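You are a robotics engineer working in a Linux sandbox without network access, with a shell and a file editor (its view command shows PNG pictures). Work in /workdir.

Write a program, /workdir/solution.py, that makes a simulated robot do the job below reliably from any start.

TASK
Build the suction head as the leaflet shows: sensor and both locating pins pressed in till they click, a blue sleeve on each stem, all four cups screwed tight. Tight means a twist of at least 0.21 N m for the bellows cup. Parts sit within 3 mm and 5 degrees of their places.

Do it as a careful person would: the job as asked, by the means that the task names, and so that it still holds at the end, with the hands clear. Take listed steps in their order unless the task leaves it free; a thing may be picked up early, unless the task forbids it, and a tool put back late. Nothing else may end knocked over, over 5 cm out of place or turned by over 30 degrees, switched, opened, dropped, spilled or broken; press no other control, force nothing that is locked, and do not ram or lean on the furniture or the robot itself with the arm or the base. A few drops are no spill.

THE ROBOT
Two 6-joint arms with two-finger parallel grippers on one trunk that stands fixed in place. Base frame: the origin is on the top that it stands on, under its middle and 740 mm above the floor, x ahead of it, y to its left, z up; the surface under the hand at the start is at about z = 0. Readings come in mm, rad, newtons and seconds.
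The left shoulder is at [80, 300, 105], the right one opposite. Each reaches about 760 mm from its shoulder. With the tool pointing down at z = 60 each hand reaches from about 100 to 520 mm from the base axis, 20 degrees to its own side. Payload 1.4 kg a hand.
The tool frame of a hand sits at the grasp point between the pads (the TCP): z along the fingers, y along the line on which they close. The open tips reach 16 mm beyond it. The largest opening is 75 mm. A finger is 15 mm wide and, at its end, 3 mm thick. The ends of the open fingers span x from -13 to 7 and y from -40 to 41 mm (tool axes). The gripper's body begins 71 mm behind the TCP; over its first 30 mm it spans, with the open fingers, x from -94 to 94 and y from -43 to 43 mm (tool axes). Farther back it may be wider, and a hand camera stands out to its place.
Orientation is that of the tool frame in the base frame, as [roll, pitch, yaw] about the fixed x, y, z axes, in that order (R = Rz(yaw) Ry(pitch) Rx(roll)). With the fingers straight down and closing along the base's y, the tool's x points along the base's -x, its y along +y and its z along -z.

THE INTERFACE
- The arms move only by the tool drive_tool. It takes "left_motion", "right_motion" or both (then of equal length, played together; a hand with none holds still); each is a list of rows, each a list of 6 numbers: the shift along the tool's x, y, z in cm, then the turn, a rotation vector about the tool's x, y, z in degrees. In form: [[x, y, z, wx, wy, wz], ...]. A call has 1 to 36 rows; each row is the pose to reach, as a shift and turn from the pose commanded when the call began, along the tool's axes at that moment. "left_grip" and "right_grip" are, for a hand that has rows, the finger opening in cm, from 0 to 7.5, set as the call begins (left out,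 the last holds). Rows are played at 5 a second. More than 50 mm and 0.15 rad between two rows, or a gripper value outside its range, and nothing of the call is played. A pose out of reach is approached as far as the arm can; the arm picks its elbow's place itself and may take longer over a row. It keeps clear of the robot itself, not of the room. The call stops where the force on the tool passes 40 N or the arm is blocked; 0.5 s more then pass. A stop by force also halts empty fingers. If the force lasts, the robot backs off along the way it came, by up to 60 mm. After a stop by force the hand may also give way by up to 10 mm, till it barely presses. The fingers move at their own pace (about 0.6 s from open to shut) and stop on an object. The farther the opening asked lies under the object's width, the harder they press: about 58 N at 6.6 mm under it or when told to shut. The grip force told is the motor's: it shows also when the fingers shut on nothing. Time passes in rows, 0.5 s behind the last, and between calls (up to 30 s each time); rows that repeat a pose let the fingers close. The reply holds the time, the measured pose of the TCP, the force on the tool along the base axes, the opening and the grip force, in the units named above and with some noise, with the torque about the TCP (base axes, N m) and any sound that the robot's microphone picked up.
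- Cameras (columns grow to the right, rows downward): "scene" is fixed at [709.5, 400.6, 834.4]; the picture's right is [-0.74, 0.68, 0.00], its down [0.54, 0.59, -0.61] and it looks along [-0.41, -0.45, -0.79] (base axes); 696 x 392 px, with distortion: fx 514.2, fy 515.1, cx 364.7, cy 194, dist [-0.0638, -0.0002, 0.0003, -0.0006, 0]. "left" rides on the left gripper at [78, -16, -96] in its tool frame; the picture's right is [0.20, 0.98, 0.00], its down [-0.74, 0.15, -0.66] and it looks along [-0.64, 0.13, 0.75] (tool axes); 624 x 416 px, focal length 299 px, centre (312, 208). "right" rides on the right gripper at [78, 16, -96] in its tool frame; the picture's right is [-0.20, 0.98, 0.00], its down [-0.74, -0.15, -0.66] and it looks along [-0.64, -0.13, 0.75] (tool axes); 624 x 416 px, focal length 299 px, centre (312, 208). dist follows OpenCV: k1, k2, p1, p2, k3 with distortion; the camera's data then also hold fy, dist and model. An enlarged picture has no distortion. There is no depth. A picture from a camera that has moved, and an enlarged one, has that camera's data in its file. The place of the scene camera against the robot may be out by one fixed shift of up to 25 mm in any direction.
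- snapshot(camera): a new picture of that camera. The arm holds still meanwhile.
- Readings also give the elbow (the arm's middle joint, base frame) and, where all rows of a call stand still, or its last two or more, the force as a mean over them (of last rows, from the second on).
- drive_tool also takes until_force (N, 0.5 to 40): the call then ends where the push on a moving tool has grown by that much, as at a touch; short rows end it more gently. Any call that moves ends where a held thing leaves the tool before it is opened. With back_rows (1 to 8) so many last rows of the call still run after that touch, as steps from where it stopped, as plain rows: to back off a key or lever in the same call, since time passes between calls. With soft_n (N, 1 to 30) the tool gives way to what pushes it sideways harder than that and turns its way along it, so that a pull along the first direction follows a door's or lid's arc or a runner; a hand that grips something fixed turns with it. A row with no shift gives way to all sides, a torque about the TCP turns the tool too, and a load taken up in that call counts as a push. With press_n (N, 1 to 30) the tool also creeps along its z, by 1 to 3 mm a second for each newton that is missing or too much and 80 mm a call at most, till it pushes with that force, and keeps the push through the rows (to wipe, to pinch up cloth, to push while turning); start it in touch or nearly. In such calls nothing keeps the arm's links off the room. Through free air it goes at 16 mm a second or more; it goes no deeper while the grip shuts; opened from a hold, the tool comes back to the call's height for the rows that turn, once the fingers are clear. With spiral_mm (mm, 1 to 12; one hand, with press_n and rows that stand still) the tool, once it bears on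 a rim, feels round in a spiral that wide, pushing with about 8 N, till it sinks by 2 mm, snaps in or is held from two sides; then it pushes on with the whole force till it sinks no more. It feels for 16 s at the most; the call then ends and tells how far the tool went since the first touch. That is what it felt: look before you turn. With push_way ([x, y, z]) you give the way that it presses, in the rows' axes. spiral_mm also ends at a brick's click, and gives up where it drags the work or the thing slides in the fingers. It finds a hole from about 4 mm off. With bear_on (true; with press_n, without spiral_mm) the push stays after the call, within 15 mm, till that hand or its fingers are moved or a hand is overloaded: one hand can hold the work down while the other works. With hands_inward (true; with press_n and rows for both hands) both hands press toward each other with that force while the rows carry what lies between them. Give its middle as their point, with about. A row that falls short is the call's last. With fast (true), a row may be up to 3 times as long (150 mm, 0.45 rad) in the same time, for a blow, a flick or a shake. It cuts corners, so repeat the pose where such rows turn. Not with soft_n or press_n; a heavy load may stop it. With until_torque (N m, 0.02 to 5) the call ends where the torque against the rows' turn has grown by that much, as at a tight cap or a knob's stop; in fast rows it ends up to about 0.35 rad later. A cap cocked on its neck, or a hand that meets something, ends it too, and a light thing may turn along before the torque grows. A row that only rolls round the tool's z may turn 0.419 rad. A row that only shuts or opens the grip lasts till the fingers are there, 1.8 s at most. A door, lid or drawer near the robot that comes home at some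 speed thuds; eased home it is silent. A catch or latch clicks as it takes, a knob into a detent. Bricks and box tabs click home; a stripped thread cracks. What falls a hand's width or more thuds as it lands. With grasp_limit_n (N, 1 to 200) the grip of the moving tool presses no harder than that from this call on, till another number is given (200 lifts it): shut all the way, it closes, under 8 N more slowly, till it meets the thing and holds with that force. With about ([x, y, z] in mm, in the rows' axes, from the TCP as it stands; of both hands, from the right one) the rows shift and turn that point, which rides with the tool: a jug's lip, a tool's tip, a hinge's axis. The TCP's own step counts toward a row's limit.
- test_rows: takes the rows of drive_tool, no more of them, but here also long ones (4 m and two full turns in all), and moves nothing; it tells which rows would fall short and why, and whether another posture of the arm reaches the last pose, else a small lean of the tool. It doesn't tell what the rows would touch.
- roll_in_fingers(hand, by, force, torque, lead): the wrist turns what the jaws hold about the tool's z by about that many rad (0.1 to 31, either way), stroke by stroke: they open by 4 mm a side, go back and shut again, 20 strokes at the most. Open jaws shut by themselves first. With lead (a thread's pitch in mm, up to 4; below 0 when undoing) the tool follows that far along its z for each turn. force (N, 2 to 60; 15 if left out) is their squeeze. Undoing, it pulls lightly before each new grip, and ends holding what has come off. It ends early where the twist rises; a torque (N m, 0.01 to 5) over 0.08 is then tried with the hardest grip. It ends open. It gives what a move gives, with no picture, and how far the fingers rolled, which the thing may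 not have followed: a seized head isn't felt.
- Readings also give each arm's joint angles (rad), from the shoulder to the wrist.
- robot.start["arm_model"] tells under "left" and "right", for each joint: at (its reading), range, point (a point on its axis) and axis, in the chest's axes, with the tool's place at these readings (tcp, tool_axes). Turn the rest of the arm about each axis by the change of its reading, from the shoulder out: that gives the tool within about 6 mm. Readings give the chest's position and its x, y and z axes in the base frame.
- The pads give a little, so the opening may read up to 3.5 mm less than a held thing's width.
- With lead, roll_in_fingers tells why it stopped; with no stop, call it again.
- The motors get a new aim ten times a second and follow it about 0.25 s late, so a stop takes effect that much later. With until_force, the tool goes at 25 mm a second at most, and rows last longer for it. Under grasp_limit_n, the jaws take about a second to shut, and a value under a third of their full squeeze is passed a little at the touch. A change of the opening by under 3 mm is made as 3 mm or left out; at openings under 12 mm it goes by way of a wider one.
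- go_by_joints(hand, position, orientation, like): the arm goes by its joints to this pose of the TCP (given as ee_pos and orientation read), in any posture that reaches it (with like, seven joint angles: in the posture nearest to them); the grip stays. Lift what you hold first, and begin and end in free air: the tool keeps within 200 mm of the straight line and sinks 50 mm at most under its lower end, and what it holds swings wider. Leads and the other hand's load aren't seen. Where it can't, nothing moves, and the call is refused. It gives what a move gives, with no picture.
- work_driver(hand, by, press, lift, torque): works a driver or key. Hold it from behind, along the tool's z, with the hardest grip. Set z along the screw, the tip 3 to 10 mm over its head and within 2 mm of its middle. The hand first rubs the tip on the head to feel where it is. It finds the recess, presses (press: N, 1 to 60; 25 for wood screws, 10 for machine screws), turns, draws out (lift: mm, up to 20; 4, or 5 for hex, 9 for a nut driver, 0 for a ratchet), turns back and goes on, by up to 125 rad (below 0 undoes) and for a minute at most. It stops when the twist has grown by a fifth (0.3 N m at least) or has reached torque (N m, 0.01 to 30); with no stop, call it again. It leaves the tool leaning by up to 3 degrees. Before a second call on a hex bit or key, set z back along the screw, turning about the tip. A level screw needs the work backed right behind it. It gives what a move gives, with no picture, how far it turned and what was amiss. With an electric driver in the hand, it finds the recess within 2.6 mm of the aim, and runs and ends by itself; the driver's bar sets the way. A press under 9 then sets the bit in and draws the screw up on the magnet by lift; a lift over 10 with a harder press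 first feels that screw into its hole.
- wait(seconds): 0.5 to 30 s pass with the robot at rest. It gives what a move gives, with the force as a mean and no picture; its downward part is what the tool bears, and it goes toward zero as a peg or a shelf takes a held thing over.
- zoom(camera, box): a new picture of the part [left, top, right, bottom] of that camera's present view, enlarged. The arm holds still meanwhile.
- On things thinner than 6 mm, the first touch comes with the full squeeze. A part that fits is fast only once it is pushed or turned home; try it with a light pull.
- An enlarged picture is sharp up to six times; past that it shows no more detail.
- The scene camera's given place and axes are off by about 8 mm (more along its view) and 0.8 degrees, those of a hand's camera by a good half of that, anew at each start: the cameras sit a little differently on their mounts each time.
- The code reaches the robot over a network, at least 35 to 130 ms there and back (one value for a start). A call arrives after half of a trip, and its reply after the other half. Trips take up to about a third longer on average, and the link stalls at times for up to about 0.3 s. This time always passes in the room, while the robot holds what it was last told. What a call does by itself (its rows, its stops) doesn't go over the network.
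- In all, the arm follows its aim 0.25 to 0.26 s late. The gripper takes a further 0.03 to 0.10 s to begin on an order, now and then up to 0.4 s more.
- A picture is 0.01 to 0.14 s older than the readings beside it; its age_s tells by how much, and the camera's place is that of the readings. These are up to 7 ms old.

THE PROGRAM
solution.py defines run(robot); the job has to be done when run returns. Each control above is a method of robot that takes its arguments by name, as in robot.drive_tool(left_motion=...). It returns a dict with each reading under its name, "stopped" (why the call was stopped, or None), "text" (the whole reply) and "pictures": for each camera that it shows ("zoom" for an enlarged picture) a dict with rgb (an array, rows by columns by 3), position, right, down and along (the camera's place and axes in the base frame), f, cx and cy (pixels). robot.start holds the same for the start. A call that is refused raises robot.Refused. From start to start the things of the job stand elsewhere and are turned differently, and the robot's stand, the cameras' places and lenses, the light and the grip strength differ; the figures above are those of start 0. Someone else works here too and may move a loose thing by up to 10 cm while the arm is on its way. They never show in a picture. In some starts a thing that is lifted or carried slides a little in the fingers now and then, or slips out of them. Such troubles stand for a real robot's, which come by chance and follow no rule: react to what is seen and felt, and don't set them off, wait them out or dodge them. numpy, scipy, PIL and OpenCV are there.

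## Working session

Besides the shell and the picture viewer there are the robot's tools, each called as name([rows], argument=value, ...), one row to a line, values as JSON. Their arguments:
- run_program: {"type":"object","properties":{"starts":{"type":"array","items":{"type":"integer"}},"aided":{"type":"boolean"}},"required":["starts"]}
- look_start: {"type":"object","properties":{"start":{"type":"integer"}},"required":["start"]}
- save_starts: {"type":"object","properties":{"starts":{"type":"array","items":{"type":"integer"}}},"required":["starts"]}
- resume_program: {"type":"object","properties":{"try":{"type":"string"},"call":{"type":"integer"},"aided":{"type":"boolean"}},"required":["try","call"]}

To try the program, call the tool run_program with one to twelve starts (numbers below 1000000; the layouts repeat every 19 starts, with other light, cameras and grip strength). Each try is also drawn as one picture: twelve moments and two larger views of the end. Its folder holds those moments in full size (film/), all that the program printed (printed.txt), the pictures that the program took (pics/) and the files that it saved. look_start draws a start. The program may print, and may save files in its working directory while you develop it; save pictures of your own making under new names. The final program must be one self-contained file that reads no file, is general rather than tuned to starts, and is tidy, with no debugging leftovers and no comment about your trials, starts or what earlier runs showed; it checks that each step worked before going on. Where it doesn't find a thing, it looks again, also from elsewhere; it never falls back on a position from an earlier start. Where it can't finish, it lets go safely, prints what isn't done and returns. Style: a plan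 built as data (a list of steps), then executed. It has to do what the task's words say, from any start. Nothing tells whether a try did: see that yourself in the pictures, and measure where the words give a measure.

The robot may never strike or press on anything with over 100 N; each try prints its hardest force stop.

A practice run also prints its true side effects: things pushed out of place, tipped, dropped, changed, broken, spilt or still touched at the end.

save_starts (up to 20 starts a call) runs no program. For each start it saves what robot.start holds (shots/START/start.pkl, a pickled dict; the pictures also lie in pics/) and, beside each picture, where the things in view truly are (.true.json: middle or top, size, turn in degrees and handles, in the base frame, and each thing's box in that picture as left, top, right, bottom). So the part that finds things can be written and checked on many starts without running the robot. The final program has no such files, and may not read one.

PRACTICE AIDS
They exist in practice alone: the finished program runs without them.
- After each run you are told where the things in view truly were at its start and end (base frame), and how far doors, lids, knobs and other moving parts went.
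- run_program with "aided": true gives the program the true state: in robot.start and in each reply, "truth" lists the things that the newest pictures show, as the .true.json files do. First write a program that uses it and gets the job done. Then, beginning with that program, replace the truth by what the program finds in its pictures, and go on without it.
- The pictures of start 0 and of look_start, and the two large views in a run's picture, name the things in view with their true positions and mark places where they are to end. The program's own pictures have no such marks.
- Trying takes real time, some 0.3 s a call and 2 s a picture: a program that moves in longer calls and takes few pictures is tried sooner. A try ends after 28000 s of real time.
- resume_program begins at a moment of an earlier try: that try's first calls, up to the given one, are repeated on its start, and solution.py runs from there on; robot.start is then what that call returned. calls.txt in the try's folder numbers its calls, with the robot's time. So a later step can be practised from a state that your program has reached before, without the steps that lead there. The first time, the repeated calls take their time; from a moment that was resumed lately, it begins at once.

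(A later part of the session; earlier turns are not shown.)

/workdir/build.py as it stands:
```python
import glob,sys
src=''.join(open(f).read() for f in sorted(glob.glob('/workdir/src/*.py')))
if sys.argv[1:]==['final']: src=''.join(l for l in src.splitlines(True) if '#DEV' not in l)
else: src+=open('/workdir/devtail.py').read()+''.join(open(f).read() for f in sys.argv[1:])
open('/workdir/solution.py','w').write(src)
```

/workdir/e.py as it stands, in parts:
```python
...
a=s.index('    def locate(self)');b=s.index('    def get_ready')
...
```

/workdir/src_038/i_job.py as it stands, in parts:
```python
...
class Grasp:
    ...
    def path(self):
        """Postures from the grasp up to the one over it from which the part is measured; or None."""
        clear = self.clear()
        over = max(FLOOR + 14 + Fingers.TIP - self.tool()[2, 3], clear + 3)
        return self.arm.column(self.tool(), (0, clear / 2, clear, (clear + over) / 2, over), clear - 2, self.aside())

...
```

View /workdir/runs/040_start450/film.png

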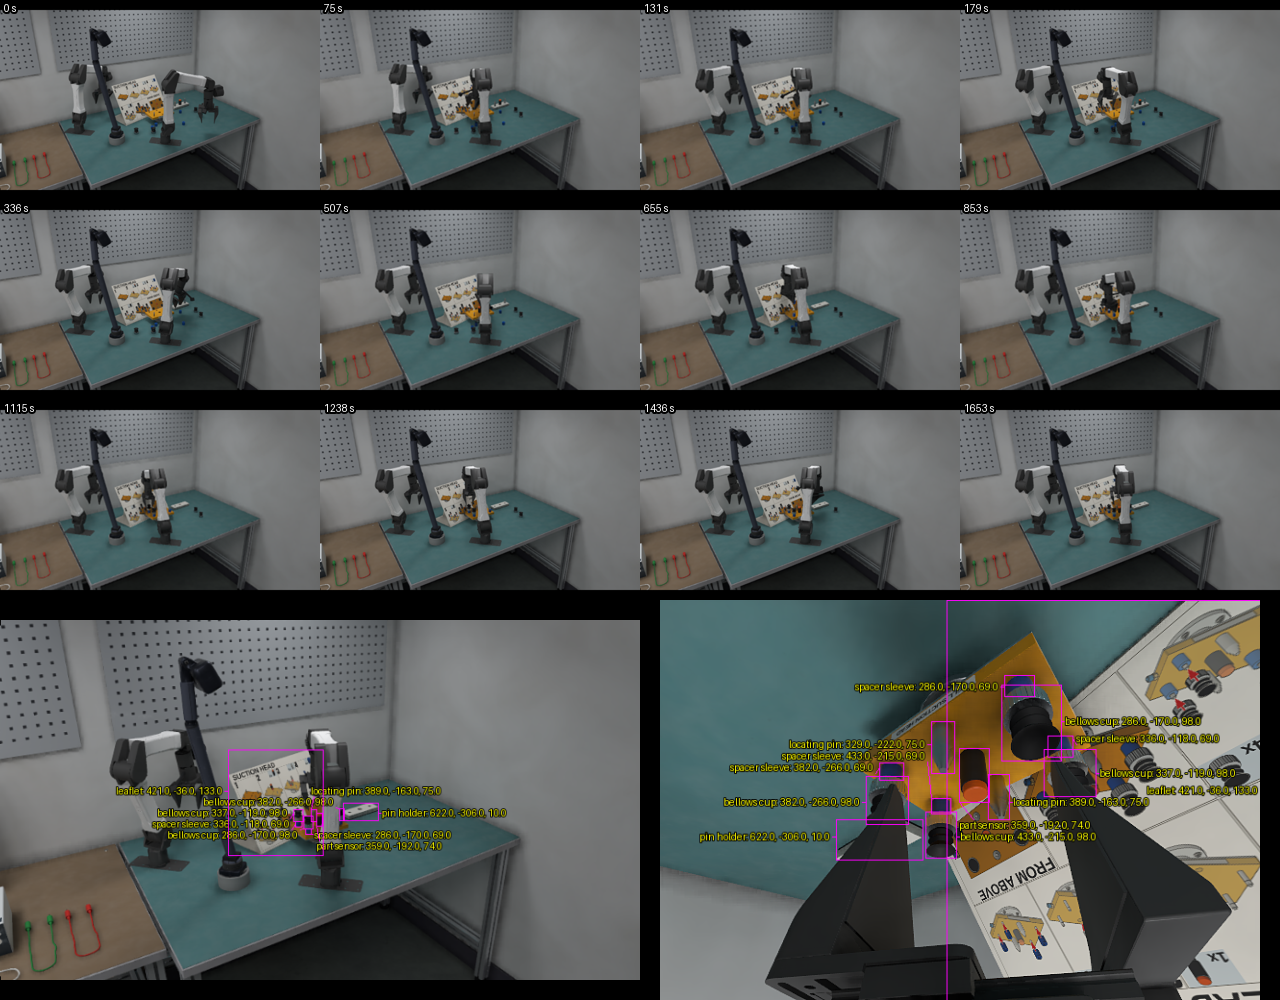

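```bash
cd /workdir && head -110 runs/040_start450/calls.txt | awk '{printf "%s:%s:%s  ", $1,$2,$4} END{print ""}'; ls runs/040_start450/pics | grep png | head -60 | tr '\n' ' '
```

```text
1:0.1:snapshot  2:7.1:drive_tool  3:7.2:snapshot  4:12.5:drive_tool  5:12.5:snapshot  6:18.4:drive_tool  7:18.4:snapshot  8:23.8:drive_tool  9:23.8:snapshot  10:31.7:drive_tool  11:33.5:drive_tool  12:33.5:snapshot  13:40.3:drive_tool  14:40.4:snapshot  15:46.1:drive_tool  16:46.2:snapshot  17:54.6:drive_tool  18:55.4:drive_tool  19:55.4:snapshot  20:58.9:drive_tool  21:59.0:snapshot  22:63.2:drive_tool  23:63.3:snapshot  24:68.5:drive_tool  25:68.5:snapshot  26:73.3:drive_tool  27:73.3:snapshot  28:75.2:drive_tool  29:76.5:drive_tool  30:76.6:snapshot  31:80.0:drive_tool  32:82.8:drive_tool  33:82.9:snapshot  34:83.0:snapshot  35:83.1:snapshot  36:89.5:drive_tool  37:89.5:snapshot  38:89.6:snapshot  39:94.9:drive_tool  40:95.0:snapshot  41:95.1:snapshot  42:102.6:drive_tool  43:102.6:snapshot  44:102.7:snapshot  45:108.5:drive_tool  46:108.6:snapshot  47:113.5:drive_tool  48:113.5:snapshot  49:118.5:drive_tool  50:118.5:snapshot  51:123.2:drive_tool  52:123.3:snapshot  53:130.9:drive_tool  54:132.6:drive_tool  55:132.7:snapshot  56:138.6:drive_tool  57:138.7:snapshot  58:139.8:drive_tool  59:140.7:drive_tool  60:141.7:drive_tool  61:146.5:drive_tool  62:146.6:snapshot  63:146.7:zoom  64:146.8:snapshot  65:151.3:drive_tool  66:151.4:snapshot  67:156.9:drive_tool  68:157.0:snapshot  69:157.1:zoom  70:163.1:drive_tool  71:163.3:snapshot  72:163.5:zoom  73:164.6:zoom  74:165.6:zoom  75:172.3:drive_tool  76:172.3:snapshot  77:172.4:zoom  78:178.6:drive_tool  79:178.6:snapshot  80:178.9:snapshot  81:179.1:zoom  82:179.9:zoom  83:180.8:zoom  84:185.2:drive_tool  85:185.3:snapshot  86:185.5:zoom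  87:187.2:zoom  88:188.8:zoom  89:190.4:snapshot  90:190.6:zoom  91:191.5:zoom  92:192.5:zoom  93:199.5:drive_tool  94:199.6:snapshot  95:199.8:zoom  96:201.2:zoom  97:207.6:drive_tool  98:207.7:snapshot  99:207.8:zoom  100:208.8:snapshot  101:208.9:zoom  102:212.6:drive_tool  103:212.7:snapshot  104:212.8:zoom  105:213.6:snapshot  106:213.6:zoom  107:219.4:drive_tool  108:219.5:snapshot  109:219.6:zoom  110:220.5:snapshot  
000_left.png 000_right.png 000_scene.png 001_scene.png 004_right.png 007_right.png 010_right.png 013_right.png 017_right.png 020_right.png 023_right.png 027_right.png 029_right.png 032_right.png 035_right.png 037_right.png 041_scene.png 045_scene.png 046_left.png 047_right.png 050_scene.png 051_right.png 054_scene.png 055_right.png 058_scene.png 059_right.png 062_right.png 064_right.png 067_right.png 069_right.png 073_right.png 076_right.png 082_scene.png 083_zoom.png 084_scene.png 086_right.png 089_right.png 090_zoom.png 092_right.png 093_zoom.png 094_zoom.png 095_zoom.png 098_right.png 099_zoom.png 102_right.png 103_scene.png 104_zoom.png 105_zoom.png 106_zoom.png 108_right.png 109_zoom.png 110_zoom.png 111_zoom.png 113_scene.png 114_zoom.png 115_zoom.png 116_zoom.png 118_right.png 119_zoom.png 120_zoom.png 
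```

```bash
cd /workdir && python - <<'E'
import cv2,numpy as np
d='runs/040_start450/pics/'
names='000_scene 001_scene 004_right 007_right 010_right 013_right 017_right 020_right 023_right 027_right 029_right 032_right 035_right 037_right 041_scene 045_scene'.split()
ims=[]
for n in names:
    im=cv2.imread(d+n+'.png')
    if 'scene' in n: im=im[100:260,200:440]
    im=cv2.resize(im,(400,267),interpolation=cv2.INTER_CUBIC); cv2.putText(im,n,(5,20),0,0.6,(0,255,255),2); ims.append(im)
cv2.imwrite('v/a.png',np.vstack([np.hstack(ims[k:k+4]) for k in range(0,16,4)]))
E
cat replay.py | head -50; cat devtail.py
```

```text
import pickle,sys,os,types,numpy as np
class Halt(BaseException): pass
def replay(run,upto):
    """state of the run's own program just before call upto+1; returns (namespace, job, records)"""
    st,rec=pickle.load(open(f'/workdir/runs/{run}/rec.pkl','rb'));G={'__name__':'sol'}
    exec(open(f'/workdir/runs/{run}/solution.py').read().split('\nimport time,pickle')[0],G);G['log']=lambda *a,**k:None;G['DUMP']={}
    box={}
    class R:
        start=st;n=0
        class Refused(Exception):pass
        def __getattr__(s,name):
            def f(**k):
                if s.n>=upto: raise Halt
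                assert rec[s.n][0]==name,(s.n,name,rec[s.n][0]);s.n+=1;return rec[s.n-1][2]
            return f
    J=G['Job'];i=J.__init__
    def init(s,r): box['job']=s;i(s,r)
    J.__init__=init
    try:G['run'](R())
    except Halt:pass
    np.set_printoptions(precision=2,suppress=True,linewidth=200)
    return G,box['job'],rec

import time,pickle,traceback
np.set_printoptions(precision=2, suppress=True, linewidth=200)
DUMP={};LOG=[];SHOWN=[0];QUIET=[False];CALLS=[0]
def log(*a,show=None):
    s=' '.join(f'{x:.2f}' if isinstance(x,(float,np.floating)) else str(x) for x in a)
    if show is not None:
        views,shape,fit=show;SHOWN[0]+=1;s+=f' #{SHOWN[0]}';ims=[]
        for v in views:
            im=cv2.resize((255*(v.rgb/255.)**.7).astype(np.uint8),None,fx=1.5,fy=1.5,interpolation=cv2.INTER_CUBIC)
            P,T=shape.edges(inverse(fit.place)[:3,3]);px,n,ok=v.outline(fit.place,P,T)
            for u,k in zip((px+.5)*1.5-.5,ok):
                if abs(u).max()<5000: cv2.circle(im,(int(u[0]*16),int(u[1]*16)),8,(0,255,0) if k else (255,0,0),-1,cv2.LINE_AA,4)
            ims.append(im)
        cv2.imwrite(f'f{SHOWN[0]:03}.jpg',np.hstack(ims)[...,::-1],[1,85])
    LOG.append(f'[{CALLS[0]}] '+s)
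    if not QUIET[0] or s.startswith(('SETBACK','lost','!')): print(s[:150])
class Spy:
    def __init__(s,r): s.r=r;s.start=r.start;s.Refused=r.Refused;s.rec=[]
    def __getattr__(s,n):
        def f(**k):
            CALLS[0]+=1;o=getattr(s.r,n)(**k);s.rec.append((n,k,o));return o
        return f
def spied(main):
    def run(robot):
        spy=Spy(robot);t0=time.process_time()
        try: main(spy)
        except Exception: print(traceback.format_exc()[-900:]);LOG.append(traceback.format_exc())
        print('cpu',round(time.process_time()-t0),'calls',CALLS[0])
        open('log.txt','w').write('\n'.join(LOG));pickle.dump((robot.start,spy.rec),open('rec.pkl','wb'));pickle.dump(DUMP,open('dump.pkl','wb'))
    return run
```

View /workdir/v/a.png

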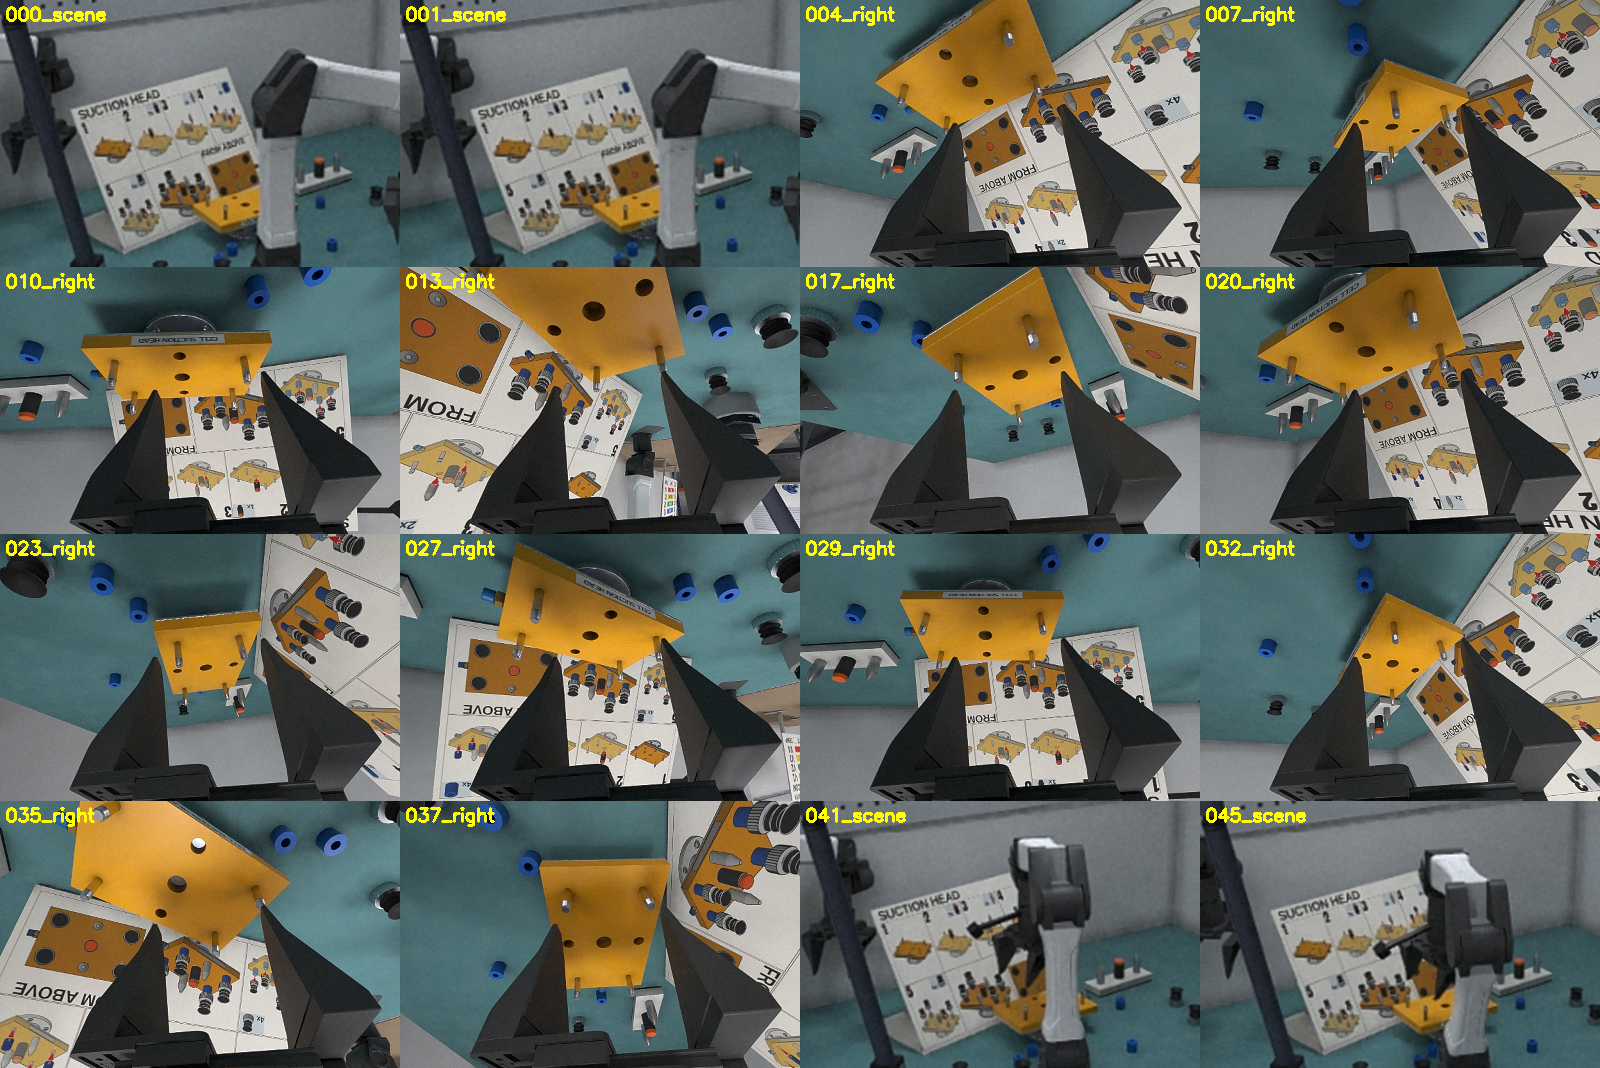

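```bash
cd /workdir && cp solution.py final_040.py && cat dv2.py dv3.py | head -40; cat src/e_reach.py | head -150
```

```text
QUIET[0]=True
del PLAN[2:]
QUIET[0]=True
KINDS=DROPKINDS
_drive=Arm.drive;ST={}
def drive(self,aims,opening=None,**o):
    if 'rng' not in ST:
        ST['rng']=np.random.default_rng(int(abs(self.robot.start['pictures']['scene']['position'][0])*100)+SEED);ST['todo']=list(KINDS);ST['part']=None
    r=ST['rng']
    if self.held is not None and self.held is not ST['part']:
        ST['part']=self.held;ST['left']=None
        if self.held.kind.name in ST['todo']:
            ST['todo'].remove(self.held.kind.name);ST['left']=r.uniform(25,70) if r.uniform()<.6 else r.uniform(70,260)
    if self.held is not None and ST.get('left') is not None and opening is None:
        P=np.array([tool_of(self.hand,a)[:3,3] for a in [self.aim]+list(aims)]);d=np.cumsum(norm(np.diff(P,axis=0)))
        near=len(aims)<6 and self.tool[2,3]>75 and ST['left']<1e9 and ST.get('moved',0)>100
        if d[-1]>ST['left'] or near:
            k=min(int(np.searchsorted(d,ST['left'])),len(aims)-1);ST['left']=None;ST['moved']=0
            _drive(self,list(aims[:k+1]));_drive(self,[aims[k]]*3,self.width+8);_drive(self,[aims[k]]*4,0)
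            log('! DROP',self.held.kind.name,(self.tool@self.grip)[:3,3].round(),self.width,self.heard)
            raise Stop('dropped')
        ST['left']-=d[-1];ST['moved']=ST.get('moved',0)+d[-1]
    return _drive(self,aims,opening,**o)
Arm.drive=drive
run=spied(run)


# ---------------------------------------------------------------- the arms' geometry
# A posture is six angles: swing, shoulder, elbow, wrist pitch, wrist tilt, roll.

BASES = {"left": np.array([60.0, 300.0, 105.0]), "right": np.array([60.0, -300.0, 105.0])}
SHOULDER_OUT, UPPER_ARM, FOREARM, WRIST_DROP = 20.0, 264.0, np.array([245.0, 0, 60.0]), 74.0
WRIST_TO_TCP = np.array([44.0, 0, 166.3])
LOWEST = np.array([-2.5, -0.45, 0.75, -1.536, -1.5, -2.059])
HIGHEST = np.array([2.5, 2.059, 3.054, 1.536, 1.5, 2.059])
LEVERS = np.array([380.0, 380, 330, 240, 170, 110])
DOWN = np.diag([-1.0, 1, -1])


def turns(axis, angles):
    return Rotation.from_euler(axis, np.reshape(angles, (-1, 1))).as_matrix()


def links(hand, postures):
    """Points of the arm from the shoulder out, the wrist's axes and the tool's pose for each posture."""
    q = np.atleast_2d(postures)
    swing = turns("z", q[:, 0])
    shoulder = BASES[hand] + swing[:, :, 0] * SHOULDER_OUT
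    elbow = shoulder + (swing @ turns("y", q[:, 1]))[:, :, 2] * UPPER_ARM
    forearm_axes = swing @ turns("y", q[:, 1] + q[:, 2] - np.pi / 2)
    crook, knuckle = elbow + forearm_axes[:, :, 2] * FOREARM[2], elbow + forearm_axes @ FOREARM
    wrist_axes = swing @ turns("y", q[:, 1:4].sum(1) - np.pi)
    wrist = knuckle - wrist_axes[:, :, 2] * WRIST_DROP
    tool = np.tile(np.eye(4), (len(q), 1, 1))
    tool[:, :3, :3] = wrist_axes @ turns("x", q[:, 4]) @ turns("z", q[:, 5]) @ DOWN
    tool[:, :3, 3] = wrist + tool[:, :3, :3] @ WRIST_TO_TCP
    return shoulder, elbow, crook, knuckle, wrist, wrist_axes, tool


def tool_of(hand, posture):
    return links(hand, posture)[-1][0]


def posture_of(hand, tool):
    """The posture that puts the tool there, or None; joint ends are not looked at."""
    wrist = tool[:3, 3] - tool[:3, :3] @ WRIST_TO_TCP - BASES[hand]
    swing = bearing(wrist)
    rest = turn("z", -swing) @ tool[:3, :3] @ DOWN
    pitch = np.arctan2(rest[0, 2], rest[2, 2])
    out = norm(wrist[:2]) - SHOULDER_OUT + WRIST_DROP * np.sin(pitch)
    high = wrist[2] + WRIST_DROP * np.cos(pitch)
    span = np.hypot(out, high)
    cosine = (UPPER_ARM ** 2 + span ** 2 - FOREARM @ FOREARM) / (2 * UPPER_ARM * span)
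    if abs(cosine) >= 1:
        return None
    shoulder = np.arctan2(out, high) - np.arccos(cosine)
    elbow = (np.arctan2(out - UPPER_ARM * np.sin(shoulder), high - UPPER_ARM * np.cos(shoulder))
             + np.arctan2(FOREARM[2], FOREARM[0]) - shoulder)
    return np.array([swing, shoulder, elbow, pitch + np.pi - shoulder - elbow,
                     -np.arcsin(rest[1, 2]), np.arctan2(rest[1, 0], rest[1, 1])])


def leeway(posture):
    """How far the posture is from the joints' ends; a nearly straight elbow counts as an end."""
    return min((posture - LOWEST).min(), (HIGHEST - posture).min())


def hand_axes(heading, lean=0.0):
    """Tool axes with the camera looking along the heading and the fingers leaning that way."""
    return turn("z", heading) @ turn("y", -lean) @ DOWN


def hand_balls(hand, opening):
    """Balls (x, y, z, radius) that fill the gripper and its camera, in the tool's frame."""
    balls = []
    for z, back, thick in [(14.5, -4, 3), (8, -10, 4), (1, -17, 5.5), (-7, -28, 6.5), (-16, -42, 9),
                           (-27, -60, 13), (-40, -86, 19), (-54, -84, 25)]:
        for x in np.linspace(back, 7 - thick / 2, 2 + int(-back / (thick + 3))):
            balls += [(x, side * (opening + thick) / 2, z, thick / 2) for side in (-1, 1)]
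    wide = max(opening / 2 + 25, 43) - 16
    balls += [(x, y, -76, 19) for x in (-79, -55, -31, -7) for y in np.linspace(-wide, wide, 4)]
    balls += [(-44, 0, z, 35) for z in (-110, -140)] + [(-82, 0, -105, 18)]
    camera = np.array([85, 17 if hand == "right" else -17, -104])
    balls += [(*(camera + k * (np.array([-15, 0, -125]) - camera)), 9) for k in (0.25, 0.5, 0.75)]
    return np.array(balls + [(*camera, 19)], float)


def arm_balls(hand, postures, carried):
    """Centres and radii of balls that fill the arm; those carried by the tool come first."""
    shoulder, elbow, crook, knuckle, wrist, wrist_axes, tool = links(hand, postures)
    moved = np.einsum("nij,kj->nki", tool[:, :3, :3], carried[:, :3]) + tool[:, None, :3, 3]
    rest = [(wrist, 40), (wrist + 62 * wrist_axes[:, :, 0], 38)]
    rest += [(elbow, 48)] + [(crook + k * (knuckle - crook), 48) for k in np.linspace(0, 1, 7)]
    rest += [(shoulder + k * (elbow - shoulder), 42) for k in (-0.3, 0, 0.2, 0.4, 0.6, 0.8)]
    centres = np.concatenate([moved, np.stack([c for c, _ in rest], 1)], 1)
    return centres, np.r_[carried[:, 3], [r for _, r in rest]]


class Obstacles:
    """What an arm has to keep off: convex blocks, upright posts and balls."""

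    def __init__(self):
        self.blocks, self.posts, self.balls = [], [], np.zeros((0, 4))

    def add_block(self, place, faces):
        """Faces are (outward normal, distance from the origin) in the block's own frame."""
        normals = np.array([n for n, _ in faces], float) @ place[:3, :3].T
        self.blocks.append((normals, np.array([d for _, d in faces]) + normals @ place[:3, 3]))

    def add_box(self, place, half_x, half_y, depth=99.0):
        """The place is that of the middle of its top."""
        self.add_block(place, [((1, 0, 0), half_x), ((-1, 0, 0), half_x), ((0, 1, 0), half_y),
                               ((0, -1, 0), half_y), (UP, 0), (-UP, depth)])

    def add_post(self, position, radius, top):
        self.posts.append((position[0], position[1], radius, top))

    def distance(self, points, reach=150.0):
        """The distance of each point from the nearest obstacle, up to the reach."""
        flat = points.reshape(-1, 3)
        least = np.full(len(flat), reach)
        low, high = flat.min(0) - reach, flat.max(0) + reach
        for normals, offsets in self.blocks:
            least = np.minimum(least, (flat @ normals.T - offsets).max(1))
        for x, y, radius, top in self.posts:
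            if low[0] < x < high[0] and low[1] < y < high[1] and low[2] < top:
                aside, above = np.hypot(flat[:, 0] - x, flat[:, 1] - y) - radius, flat[:, 2] - top
                least = np.minimum(least, np.where((aside > 0) & (above > 0), np.hypot(aside, above),
                                                   np.maximum(aside, above)))
        for ball in self.balls[((self.balls[:, :3] > low) & (self.balls[:, :3] < high)).all(1)]:
            least = np.minimum(least, norm(flat - ball[:3]) - ball[3])
        return least.reshape(points.shape[:-1])

    def clearance(self, arm, postures, carried, floor=0.0):
        """The least gap of the arm in each posture to the obstacles, the floor and itself.

        The fingertips may come close to the table itself.
        """
        centres, radii = arm.fill(postures, carried)
        moving, upper_arm = centres[:, :-6], centres[:, None, -6:]
        above = moving[..., 2] - floor + 12 * (radii[:-6] < 3.5) * (floor == 0)
        gaps = np.minimum(self.distance(moving, 100.0), above) - radii[:-6]
        bulky = np.flatnonzero(carried[:, 3] > 9)
        own = norm(centres[:, bulky, None] - upper_arm) - radii[bulky, None] - radii[-1]
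        return np.minimum(gaps.min(1), own.min((1, 2)))


def travel(a, b):
    """About how far the hand goes between two postures."""
    return norm((np.asarray(a) - b) * LEVERS)


def between(a, b, step):
    return np.linspace(a, b, 2 + int(travel(a, b) / step))
```

save_starts(starts=[450])

```text
shots/450: start.pkl, pics/000_scene.true.json, pics/000_right.true.json, pics/000_left.true.json
```

```bash
cd /workdir && printf 'QUIET[0]=True\ndel PLAN[1:]\nrun=spied(run)\n' > dv6.py && python build.py dv6.py
```

```text
(no output)
```

run_program(starts=[450])

```text
start 450: the program ran to its end; ended at 199 s after 94 calls; force stops 0; side effects: none; picture: runs/042_start450/film.png
truly, at the start (base frame, mm): spacer sleeve middle [201.0, -177.0, 11.0], turned -70.0 degrees; spacer sleeve middle [249.0, -192.0, 11.0], turned -12.0 degrees; spacer sleeve middle [308.0, -381.0, 11.0], turned -26.0 degrees; spacer sleeve middle [500.0, -329.0, 11.0], turned -42.0 degrees; bellows cup middle [151.0, -199.0, 19.0], turned -117.0 degrees; bellows cup middle [120.0, -88.0, 19.0], turned -133.0 degrees; bellows cup middle [460.0, -494.0, 19.0], turned -172.0 degrees; bellows cup middle [543.0, -447.0, 19.0], turned -140.0 degrees; locating pin middle [581.0, -270.0, 37.0], turned -131.0 degrees; locating pin middle [664.0, -342.0, 37.0], turned -131.0 degrees; part sensor middle [623.0, -306.0, 36.0], turned -131.0 degrees; leaflet middle [433.0, -17.0, 133.0], turned -32.0 degrees
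truly, at the end (base frame, mm): spacer sleeve middle [201.0, -177.0, 11.0], turned -70.0 degrees; spacer sleeve middle [249.0, -192.0, 11.0], turned -12.0 degrees; spacer sleeve middle [308.0, -381.0, 11.0], turned -26.0 degrees; spacer sleeve middle [500.0, -329.0, 11.0], turned -42.0 degrees; bellows cup middle [151.0, -199.0, 19.0], turned -117.0 degrees; bellows cup middle [120.0, -88.0, 19.0], turned -133.0 degrees; bellows cup middle [460.0, -494.0, 19.0], turned -172.0 degrees; bellows cup middle [543.0, -447.0, 19.0], turned -140.0 degrees; locating pin middle [581.0, -270.0, 37.0], turned -131.0 degrees; locating pin middle [664.0, -342.0, 37.0], turned -131.0 degrees; part sensor middle [623.0, -306.0, 36.0], turned -131.0 degrees; leaflet middle [433.0, -17.0, 133.0], turned -32.0 degrees; pin holder middle [623.0, -306.0, 10.0], turned -41.0 degrees
SETBACK None None the right hand's camera does not make out the plate
Trying again to find the plate and the parts: the right hand's camera does not make out the plate.
The suction head is built.
cpu 50 calls 94
```

```bash
cd /workdir && cp final_040.py solution.py && cut -c1-200 runs/041_start450/log.txt | head -90
```

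```text
cut: runs/041_start450/log.txt: No such file or directory
```

```bash
cd /workdir && cut -c1-160 runs/042_start450/log.txt | head -70; python - <<'E'
import cv2,numpy as np,glob,os
fs=sorted(glob.glob('runs/040_start450/pics/*_scene.png'))
ref=cv2.imread(fs[0],0).astype(np.float32); t=ref[150:175,245:285]
for f in fs:
    im=cv2.imread(f,0).astype(np.float32)
    r=cv2.matchTemplate(im[130:195,225:305],t,cv2.TM_CCOEFF_NORMED);_,m,_,l=cv2.minMaxLoc(r)
    print(os.path.basename(f)[:3],l[0]-20,l[1]-20,round(m,2),end=' | ')
print()
fs=sorted(glob.glob('runs/040_start450/film/*.png'));ref=cv2.imread(fs[0],0);print(ref.shape)
E
```

```text
[1] found 0.63 0.72 [ 332. -168.] -16.50 [406.  -8.] -33.00
[3]   plate [-6.5  -4.36 -0.46] [-0.96 -1.52 -0.21] 0.31 126 #1
[3]   plate [ 32.16 -28.31  -6.97] [ 10.54  -1.43 -14.4 ] 0.40 176 #2
[5]   plate [ 6.19  1.56 -0.35] [ 0.36 -0.54  1.15] 0.31 165 #3
[5]   plate [ 45.07 -29.81 -10.26] [  2.18  -5.12 -24.17] 0.49 243 #4
[7]   plate [-5.35  8.66 -0.93] [ 1.11 -0.15 -0.14] 0.38 190 #5
[7]   plate [47.45 62.4  -1.76] [-0.8  -2.88 -1.34] 0.36 161 #6
[9]   plate [-1.47 -4.23 -2.96] [-0.88  0.1   0.1 ] 0.32 167 #7
[9]   plate [-12.53  31.81   7.04] [-1.76  5.63 -6.57] 0.32 165 #8
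[12]   plate [-5.35 -7.57 -1.58] [-0.43  1.12  0.15] 0.32 173 #9
[12]   plate [16.61 30.58  1.75] [2.63 1.96 0.37] 0.35 147 #10
[14]   plate [ 4.05 -3.88  3.06] [ 0.24 -0.24  0.67] 0.33 169 #11
[14]   plate [-32.91  34.77   3.44] [-2.92  5.12  2.95] 0.38 177 #12
[16]   plate [-0.92  5.81  2.41] [-0.94 -0.17 -0.16] 0.36 176 #13
[16]   plate [23.78 16.81 15.85] [1.66 3.54 1.57] 0.36 163 #14
[19]   plate [ 4.19 -7.39  1.46] [-0.72  0.63  1.01] 0.37 170 #15
[19]   plate [-6.17 23.04 24.53] [-8.94 -5.32  3.76] 0.31 117 #16
[21]   plate [-4.34 -5.61 -2.57] [0.8  0.66 0.04] 0.28 149 #17
[21]   plate [48.15 43.34 12.46] [-0.89 -2.92  1.6 ] 0.39 184 #18
[23]   plate [-4.22 -3.28  0.14] [-0.93  0.18 -0.69] 0.35 193 #19
[23]   plate [ 27.21 -28.7   -1.37] [  3.37  -0.43 -18.46] 0.41 193 #20
[25]   plate [ 2.51 -0.78 -2.08] [0.26 1.11 0.06] 0.29 130 #21
[25]   plate [41.8  60.28  0.86] [-1.17  3.72 -1.66] 0.30 147 #22
[27]   plate [ 3.43 -1.03 -0.42] [-0.21  0.21  0.38] 0.29 122 #23
[27]   plate [18.65 17.56  4.85] [ 0.85 -1.09  7.27] 0.33 142 #24
[27] SETBACK None None the right hand's camera does not make out the plate
[30] found 0.42 0.48 [ 332. -192.] -43.50 [406. -24.] -39.00
[35] found 0.56 0.49 [ 332. -165.] -19.50 [398. -16.] -33.00
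[35] found 0.56 0.49 [ 332. -165.] -19.50 [398. -16.] -33.00
[35] found 0.69 0.50 [ 341. -198.] -45.00 [358.   4.] -42.00
[38] found 0.69 0.53 [ 341. -198.] -45.00 [414. -24.] -36.00
[38] found 0.62 0.61 [ 335. -216.] -46.50 [370. -32.] -46.50
[40]   plate [-5.33  8.68  1.71] [0.42 1.91 0.35] 0.38 205 #25
[40]   plate [ 2.62 23.11 -8.21] [-3.9   1.35 -0.07] 0.86 484 #26
[42]   plate [-0.13  0.02  1.07] [ 0.55 -0.94  0.4 ] 0.92 436 #27
[44]   plate [1.59 0.2  1.13] [ 0.31  0.15 -0.11] 0.87 410 #28
[46]   plate [-0.41 -0.43 -0.39] [-0.26 -0.51  0.28] 0.87 467 #29
[49]   plate [ 0.11  0.01 -0.02] [ 0.11  0.38 -0.1 ] 0.92 413 #30
[51] leaflet 0.47 [434. -16.] -30.00
[57] scene 0.43 [26. -6.] [-7.04  1.2   1.78] [0.31 0.42 0.12] 0.90 206 #31
[58] leaflet 0.32 [442.   0.] -25.50
[59]  lookout right [ 302.3 -136.4   10. ] 0.61
[63]   part sleeve [ 199.91 -177.93    0.  ] 0.00 [ 0.53 -2.05 -0.34  0.  ] 0.95 210 #32
[64]  lookout right [ 302.3 -136.4   10. ] 0.61
[66] recognised cup [347. -79.   0.] [365. -73.   0.] [(0.36, 55, 8, 90), (0.36, 56, 282, 90), (0.33, 55, 325, 90)] #33
[67] recognised cup [ 482. -148.    0.] [ 460. -124.    0.] [(0.37, 57, 92, 90), (0.37, 73, 295, 90), (0.31, 54, 67, 90)] #34
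[68] recognised cup [ 503. -163.    0.] [ 524. -184.   -0.] [(0.32, 55, 157, 90), (0.32, 58, 329, 90), (0.32, 64, 311, 90)] #35
[70] recognised cup [ 224. -304.    0.] [ 202. -313.   -0.] [(0.26, 44, 318, 90), (0.25, 39, 110, 90), (0.24, 41, 317, 90)] #36
[71] recognised cup [ 200. -310.    0.] [ 186. -313.    0.] [(0.28, 45, 117, 90), (0.26, 37, 16, 90), (0.23, 43, 0, 0)] #37
[72] recognised cup [155.  50.   0.] [161.  54.   0.] [(0.41, 59, 1, 90), (0.38, 63, 338, 90), (0.34, 76, 233, 90)] #38
[73]  lookout right [ 415.44 -136.32   10.  ] 0.61
[75] recognised cup [ 506. -172.    0.] [ 507. -173.    0.] [(0.42, 83, 58, 90), (0.37, 72, 238, 90), (0.36, 75, 242, 90)] #39
[76] recognised cup [ 530. -181.    0.] [ 515. -178.   -0.] [(0.41, 81, 58, 90), (0.39, 74, 238, 90), (0.37, 79, 46, 90)] #40
[77] recognised cup [ 554. -187.    0.] [ 532. -189.    3.] [(0.41, 79, 57, 90), (0.37, 72, 277, 90), (0.36, 69, 281, 90)] #41
[79] recognised cup [ 197. -310.    0.] [ 180. -318.   -0.] [(0.3, 48, 106, 90), (0.27, 49, 145, 90), (0.22, 32, 11, 90)] #42
[80] recognised cup [143.  44.   0.] [163.  43.  -0.] [(0.38, 73, 154, 90), (0.36, 53, 2, 90), (0.34, 75, 236, 90)] #43
[81] recognised cup [119.  29.   0.] [134.  32.   0.] [(0.32, 51, 120, 90), (0.31, 53, 73, 90), (0.28, 49, 101, 90)] #44
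[82]  lookout right [ 415.52 -249.45   10.  ] 0.44
[84] recognised cup [ 506. -178.    0.] [ 507. -163.    1.] [(0.36, 71, 152, 90), (0.36, 54, 147, 90), (0.35, 66, 125, 90)] #45
[85] recognised cup [ 527. -190.    0.] [ 516. -171.    3.] [(0.36, 75, 328, 90), (0.32, 70, 272, 90), (0.28, 40, 27, 90)] #46
[87] recognised cup [143.  44.   0.] [134.  32.   0.] [(0.38, 61, 120, 90), (0.37, 70, 256, 90), (0.35, 59, 336, 90)] #47
[88] recognised cup [ 563. -445.    0.] [ 542. -448.    0.] [(0.89, 210, 0, 0), (0.53, 114, 0, 180), (0.43, 89, 191, 90)] #48
[89] recognised cup [119.  29.   0.] [143.  35.  -0.] [(0.29, 48, 74, 90), (0.27, 47, 298, 90), (0.27, 47, 100, 90)] #49
[92]   part cup [ 541.73 -447.56    0.25] 0.00 [ 1.83  0.51  1.71 -0.  ] 0.77 349 #50
[92] plate [ 358.91 -192.93   58.  ] -44.96 12
000 0 0 1.0 | 001 0 0 1.0 | 041 0 0 1.0 | 045 0 0 0.98 | 050 0 0 0.98 | 054 0 0 0.98 | 058 0 0 0.98 | 082 0 0 0.98 | 084 0 0 0.98 | 103 0 0 0.99 | 113 0 0 0.98 | 138 0 0 0.98 | 147 0 0 0.98 | 153 0 0 0.98 | 165 0 0 0.98 | 172 0 0 0.98 | 178 0 0 0.98 | 202 7 3 0.73 | 241 7 3 0.75 | 298 7 3 0.75 | 343 6 2 0.71 | 376 6 2 0.71 | 407 6 2 0.69 | 459 6 2 0.71 | 507 6 2 0.72 | 596 6 2 0.71 | 711 5 2 0.74 | 800 5 2 0.75 | 
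(400, 640)
```

```bash
cd /workdir && ls runs/040_start450/pics | grep png | awk -F_ '$1>=170 && $1<=345' | tr '\n' ' '; python - <<'E'
import cv2,numpy as np,glob,os
d='runs/040_start450/pics/'
fs=[f for f in sorted(glob.glob(d+'*.png')) if 176<=int(os.path.basename(f)[:3])<=245 and 'zoom' not in f][:16]
ims=[]
for f in fs:
    im=cv2.imread(f);n=os.path.basename(f)[:-4]
    if 'scene' in n: im=im[100:260,200:440]
    im=cv2.resize(im,(400,267),interpolation=cv2.INTER_CUBIC); cv2.putText(im,n,(5,20),0,0.6,(0,255,255),2); ims.append(im)
while len(ims)%4: ims.append(ims[0]*0)
cv2.imwrite('v/a.png',np.vstack([np.hstack(ims[k:k+4]) for k in range(0,len(ims),4)]))
E
```

```text
170_right.png 171_zoom.png 172_scene.png 173_zoom.png 174_zoom.png 175_zoom.png 177_right.png 178_scene.png 179_zoom.png 180_zoom.png 181_zoom.png 189_right.png 190_zoom.png 191_zoom.png 192_zoom.png 195_right.png 196_zoom.png 197_right.png 198_zoom.png 200_right.png 201_zoom.png 202_scene.png 204_right.png 205_zoom.png 210_right.png 211_zoom.png 218_right.png 219_zoom.png 222_right.png 223_zoom.png 226_right.png 227_zoom.png 239_right.png 240_zoom.png 241_scene.png 243_right.png 244_zoom.png 249_right.png 250_zoom.png 253_right.png 254_zoom.png 257_right.png 258_zoom.png 265_right.png 266_zoom.png 269_right.png 270_zoom.png 273_right.png 274_zoom.png 277_right.png 278_zoom.png 281_right.png 282_zoom.png 286_right.png 287_zoom.png 296_right.png 297_zoom.png 298_scene.png 300_right.png 301_zoom.png 306_right.png 307_zoom.png 315_right.png 316_zoom.png 319_right.png 320_zoom.png 323_right.png 324_zoom.png 327_right.png 328_zoom.png 331_right.png 332_zoom.png 341_right.png 342_zoom.png 343_scene.png 345_right.png 
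```

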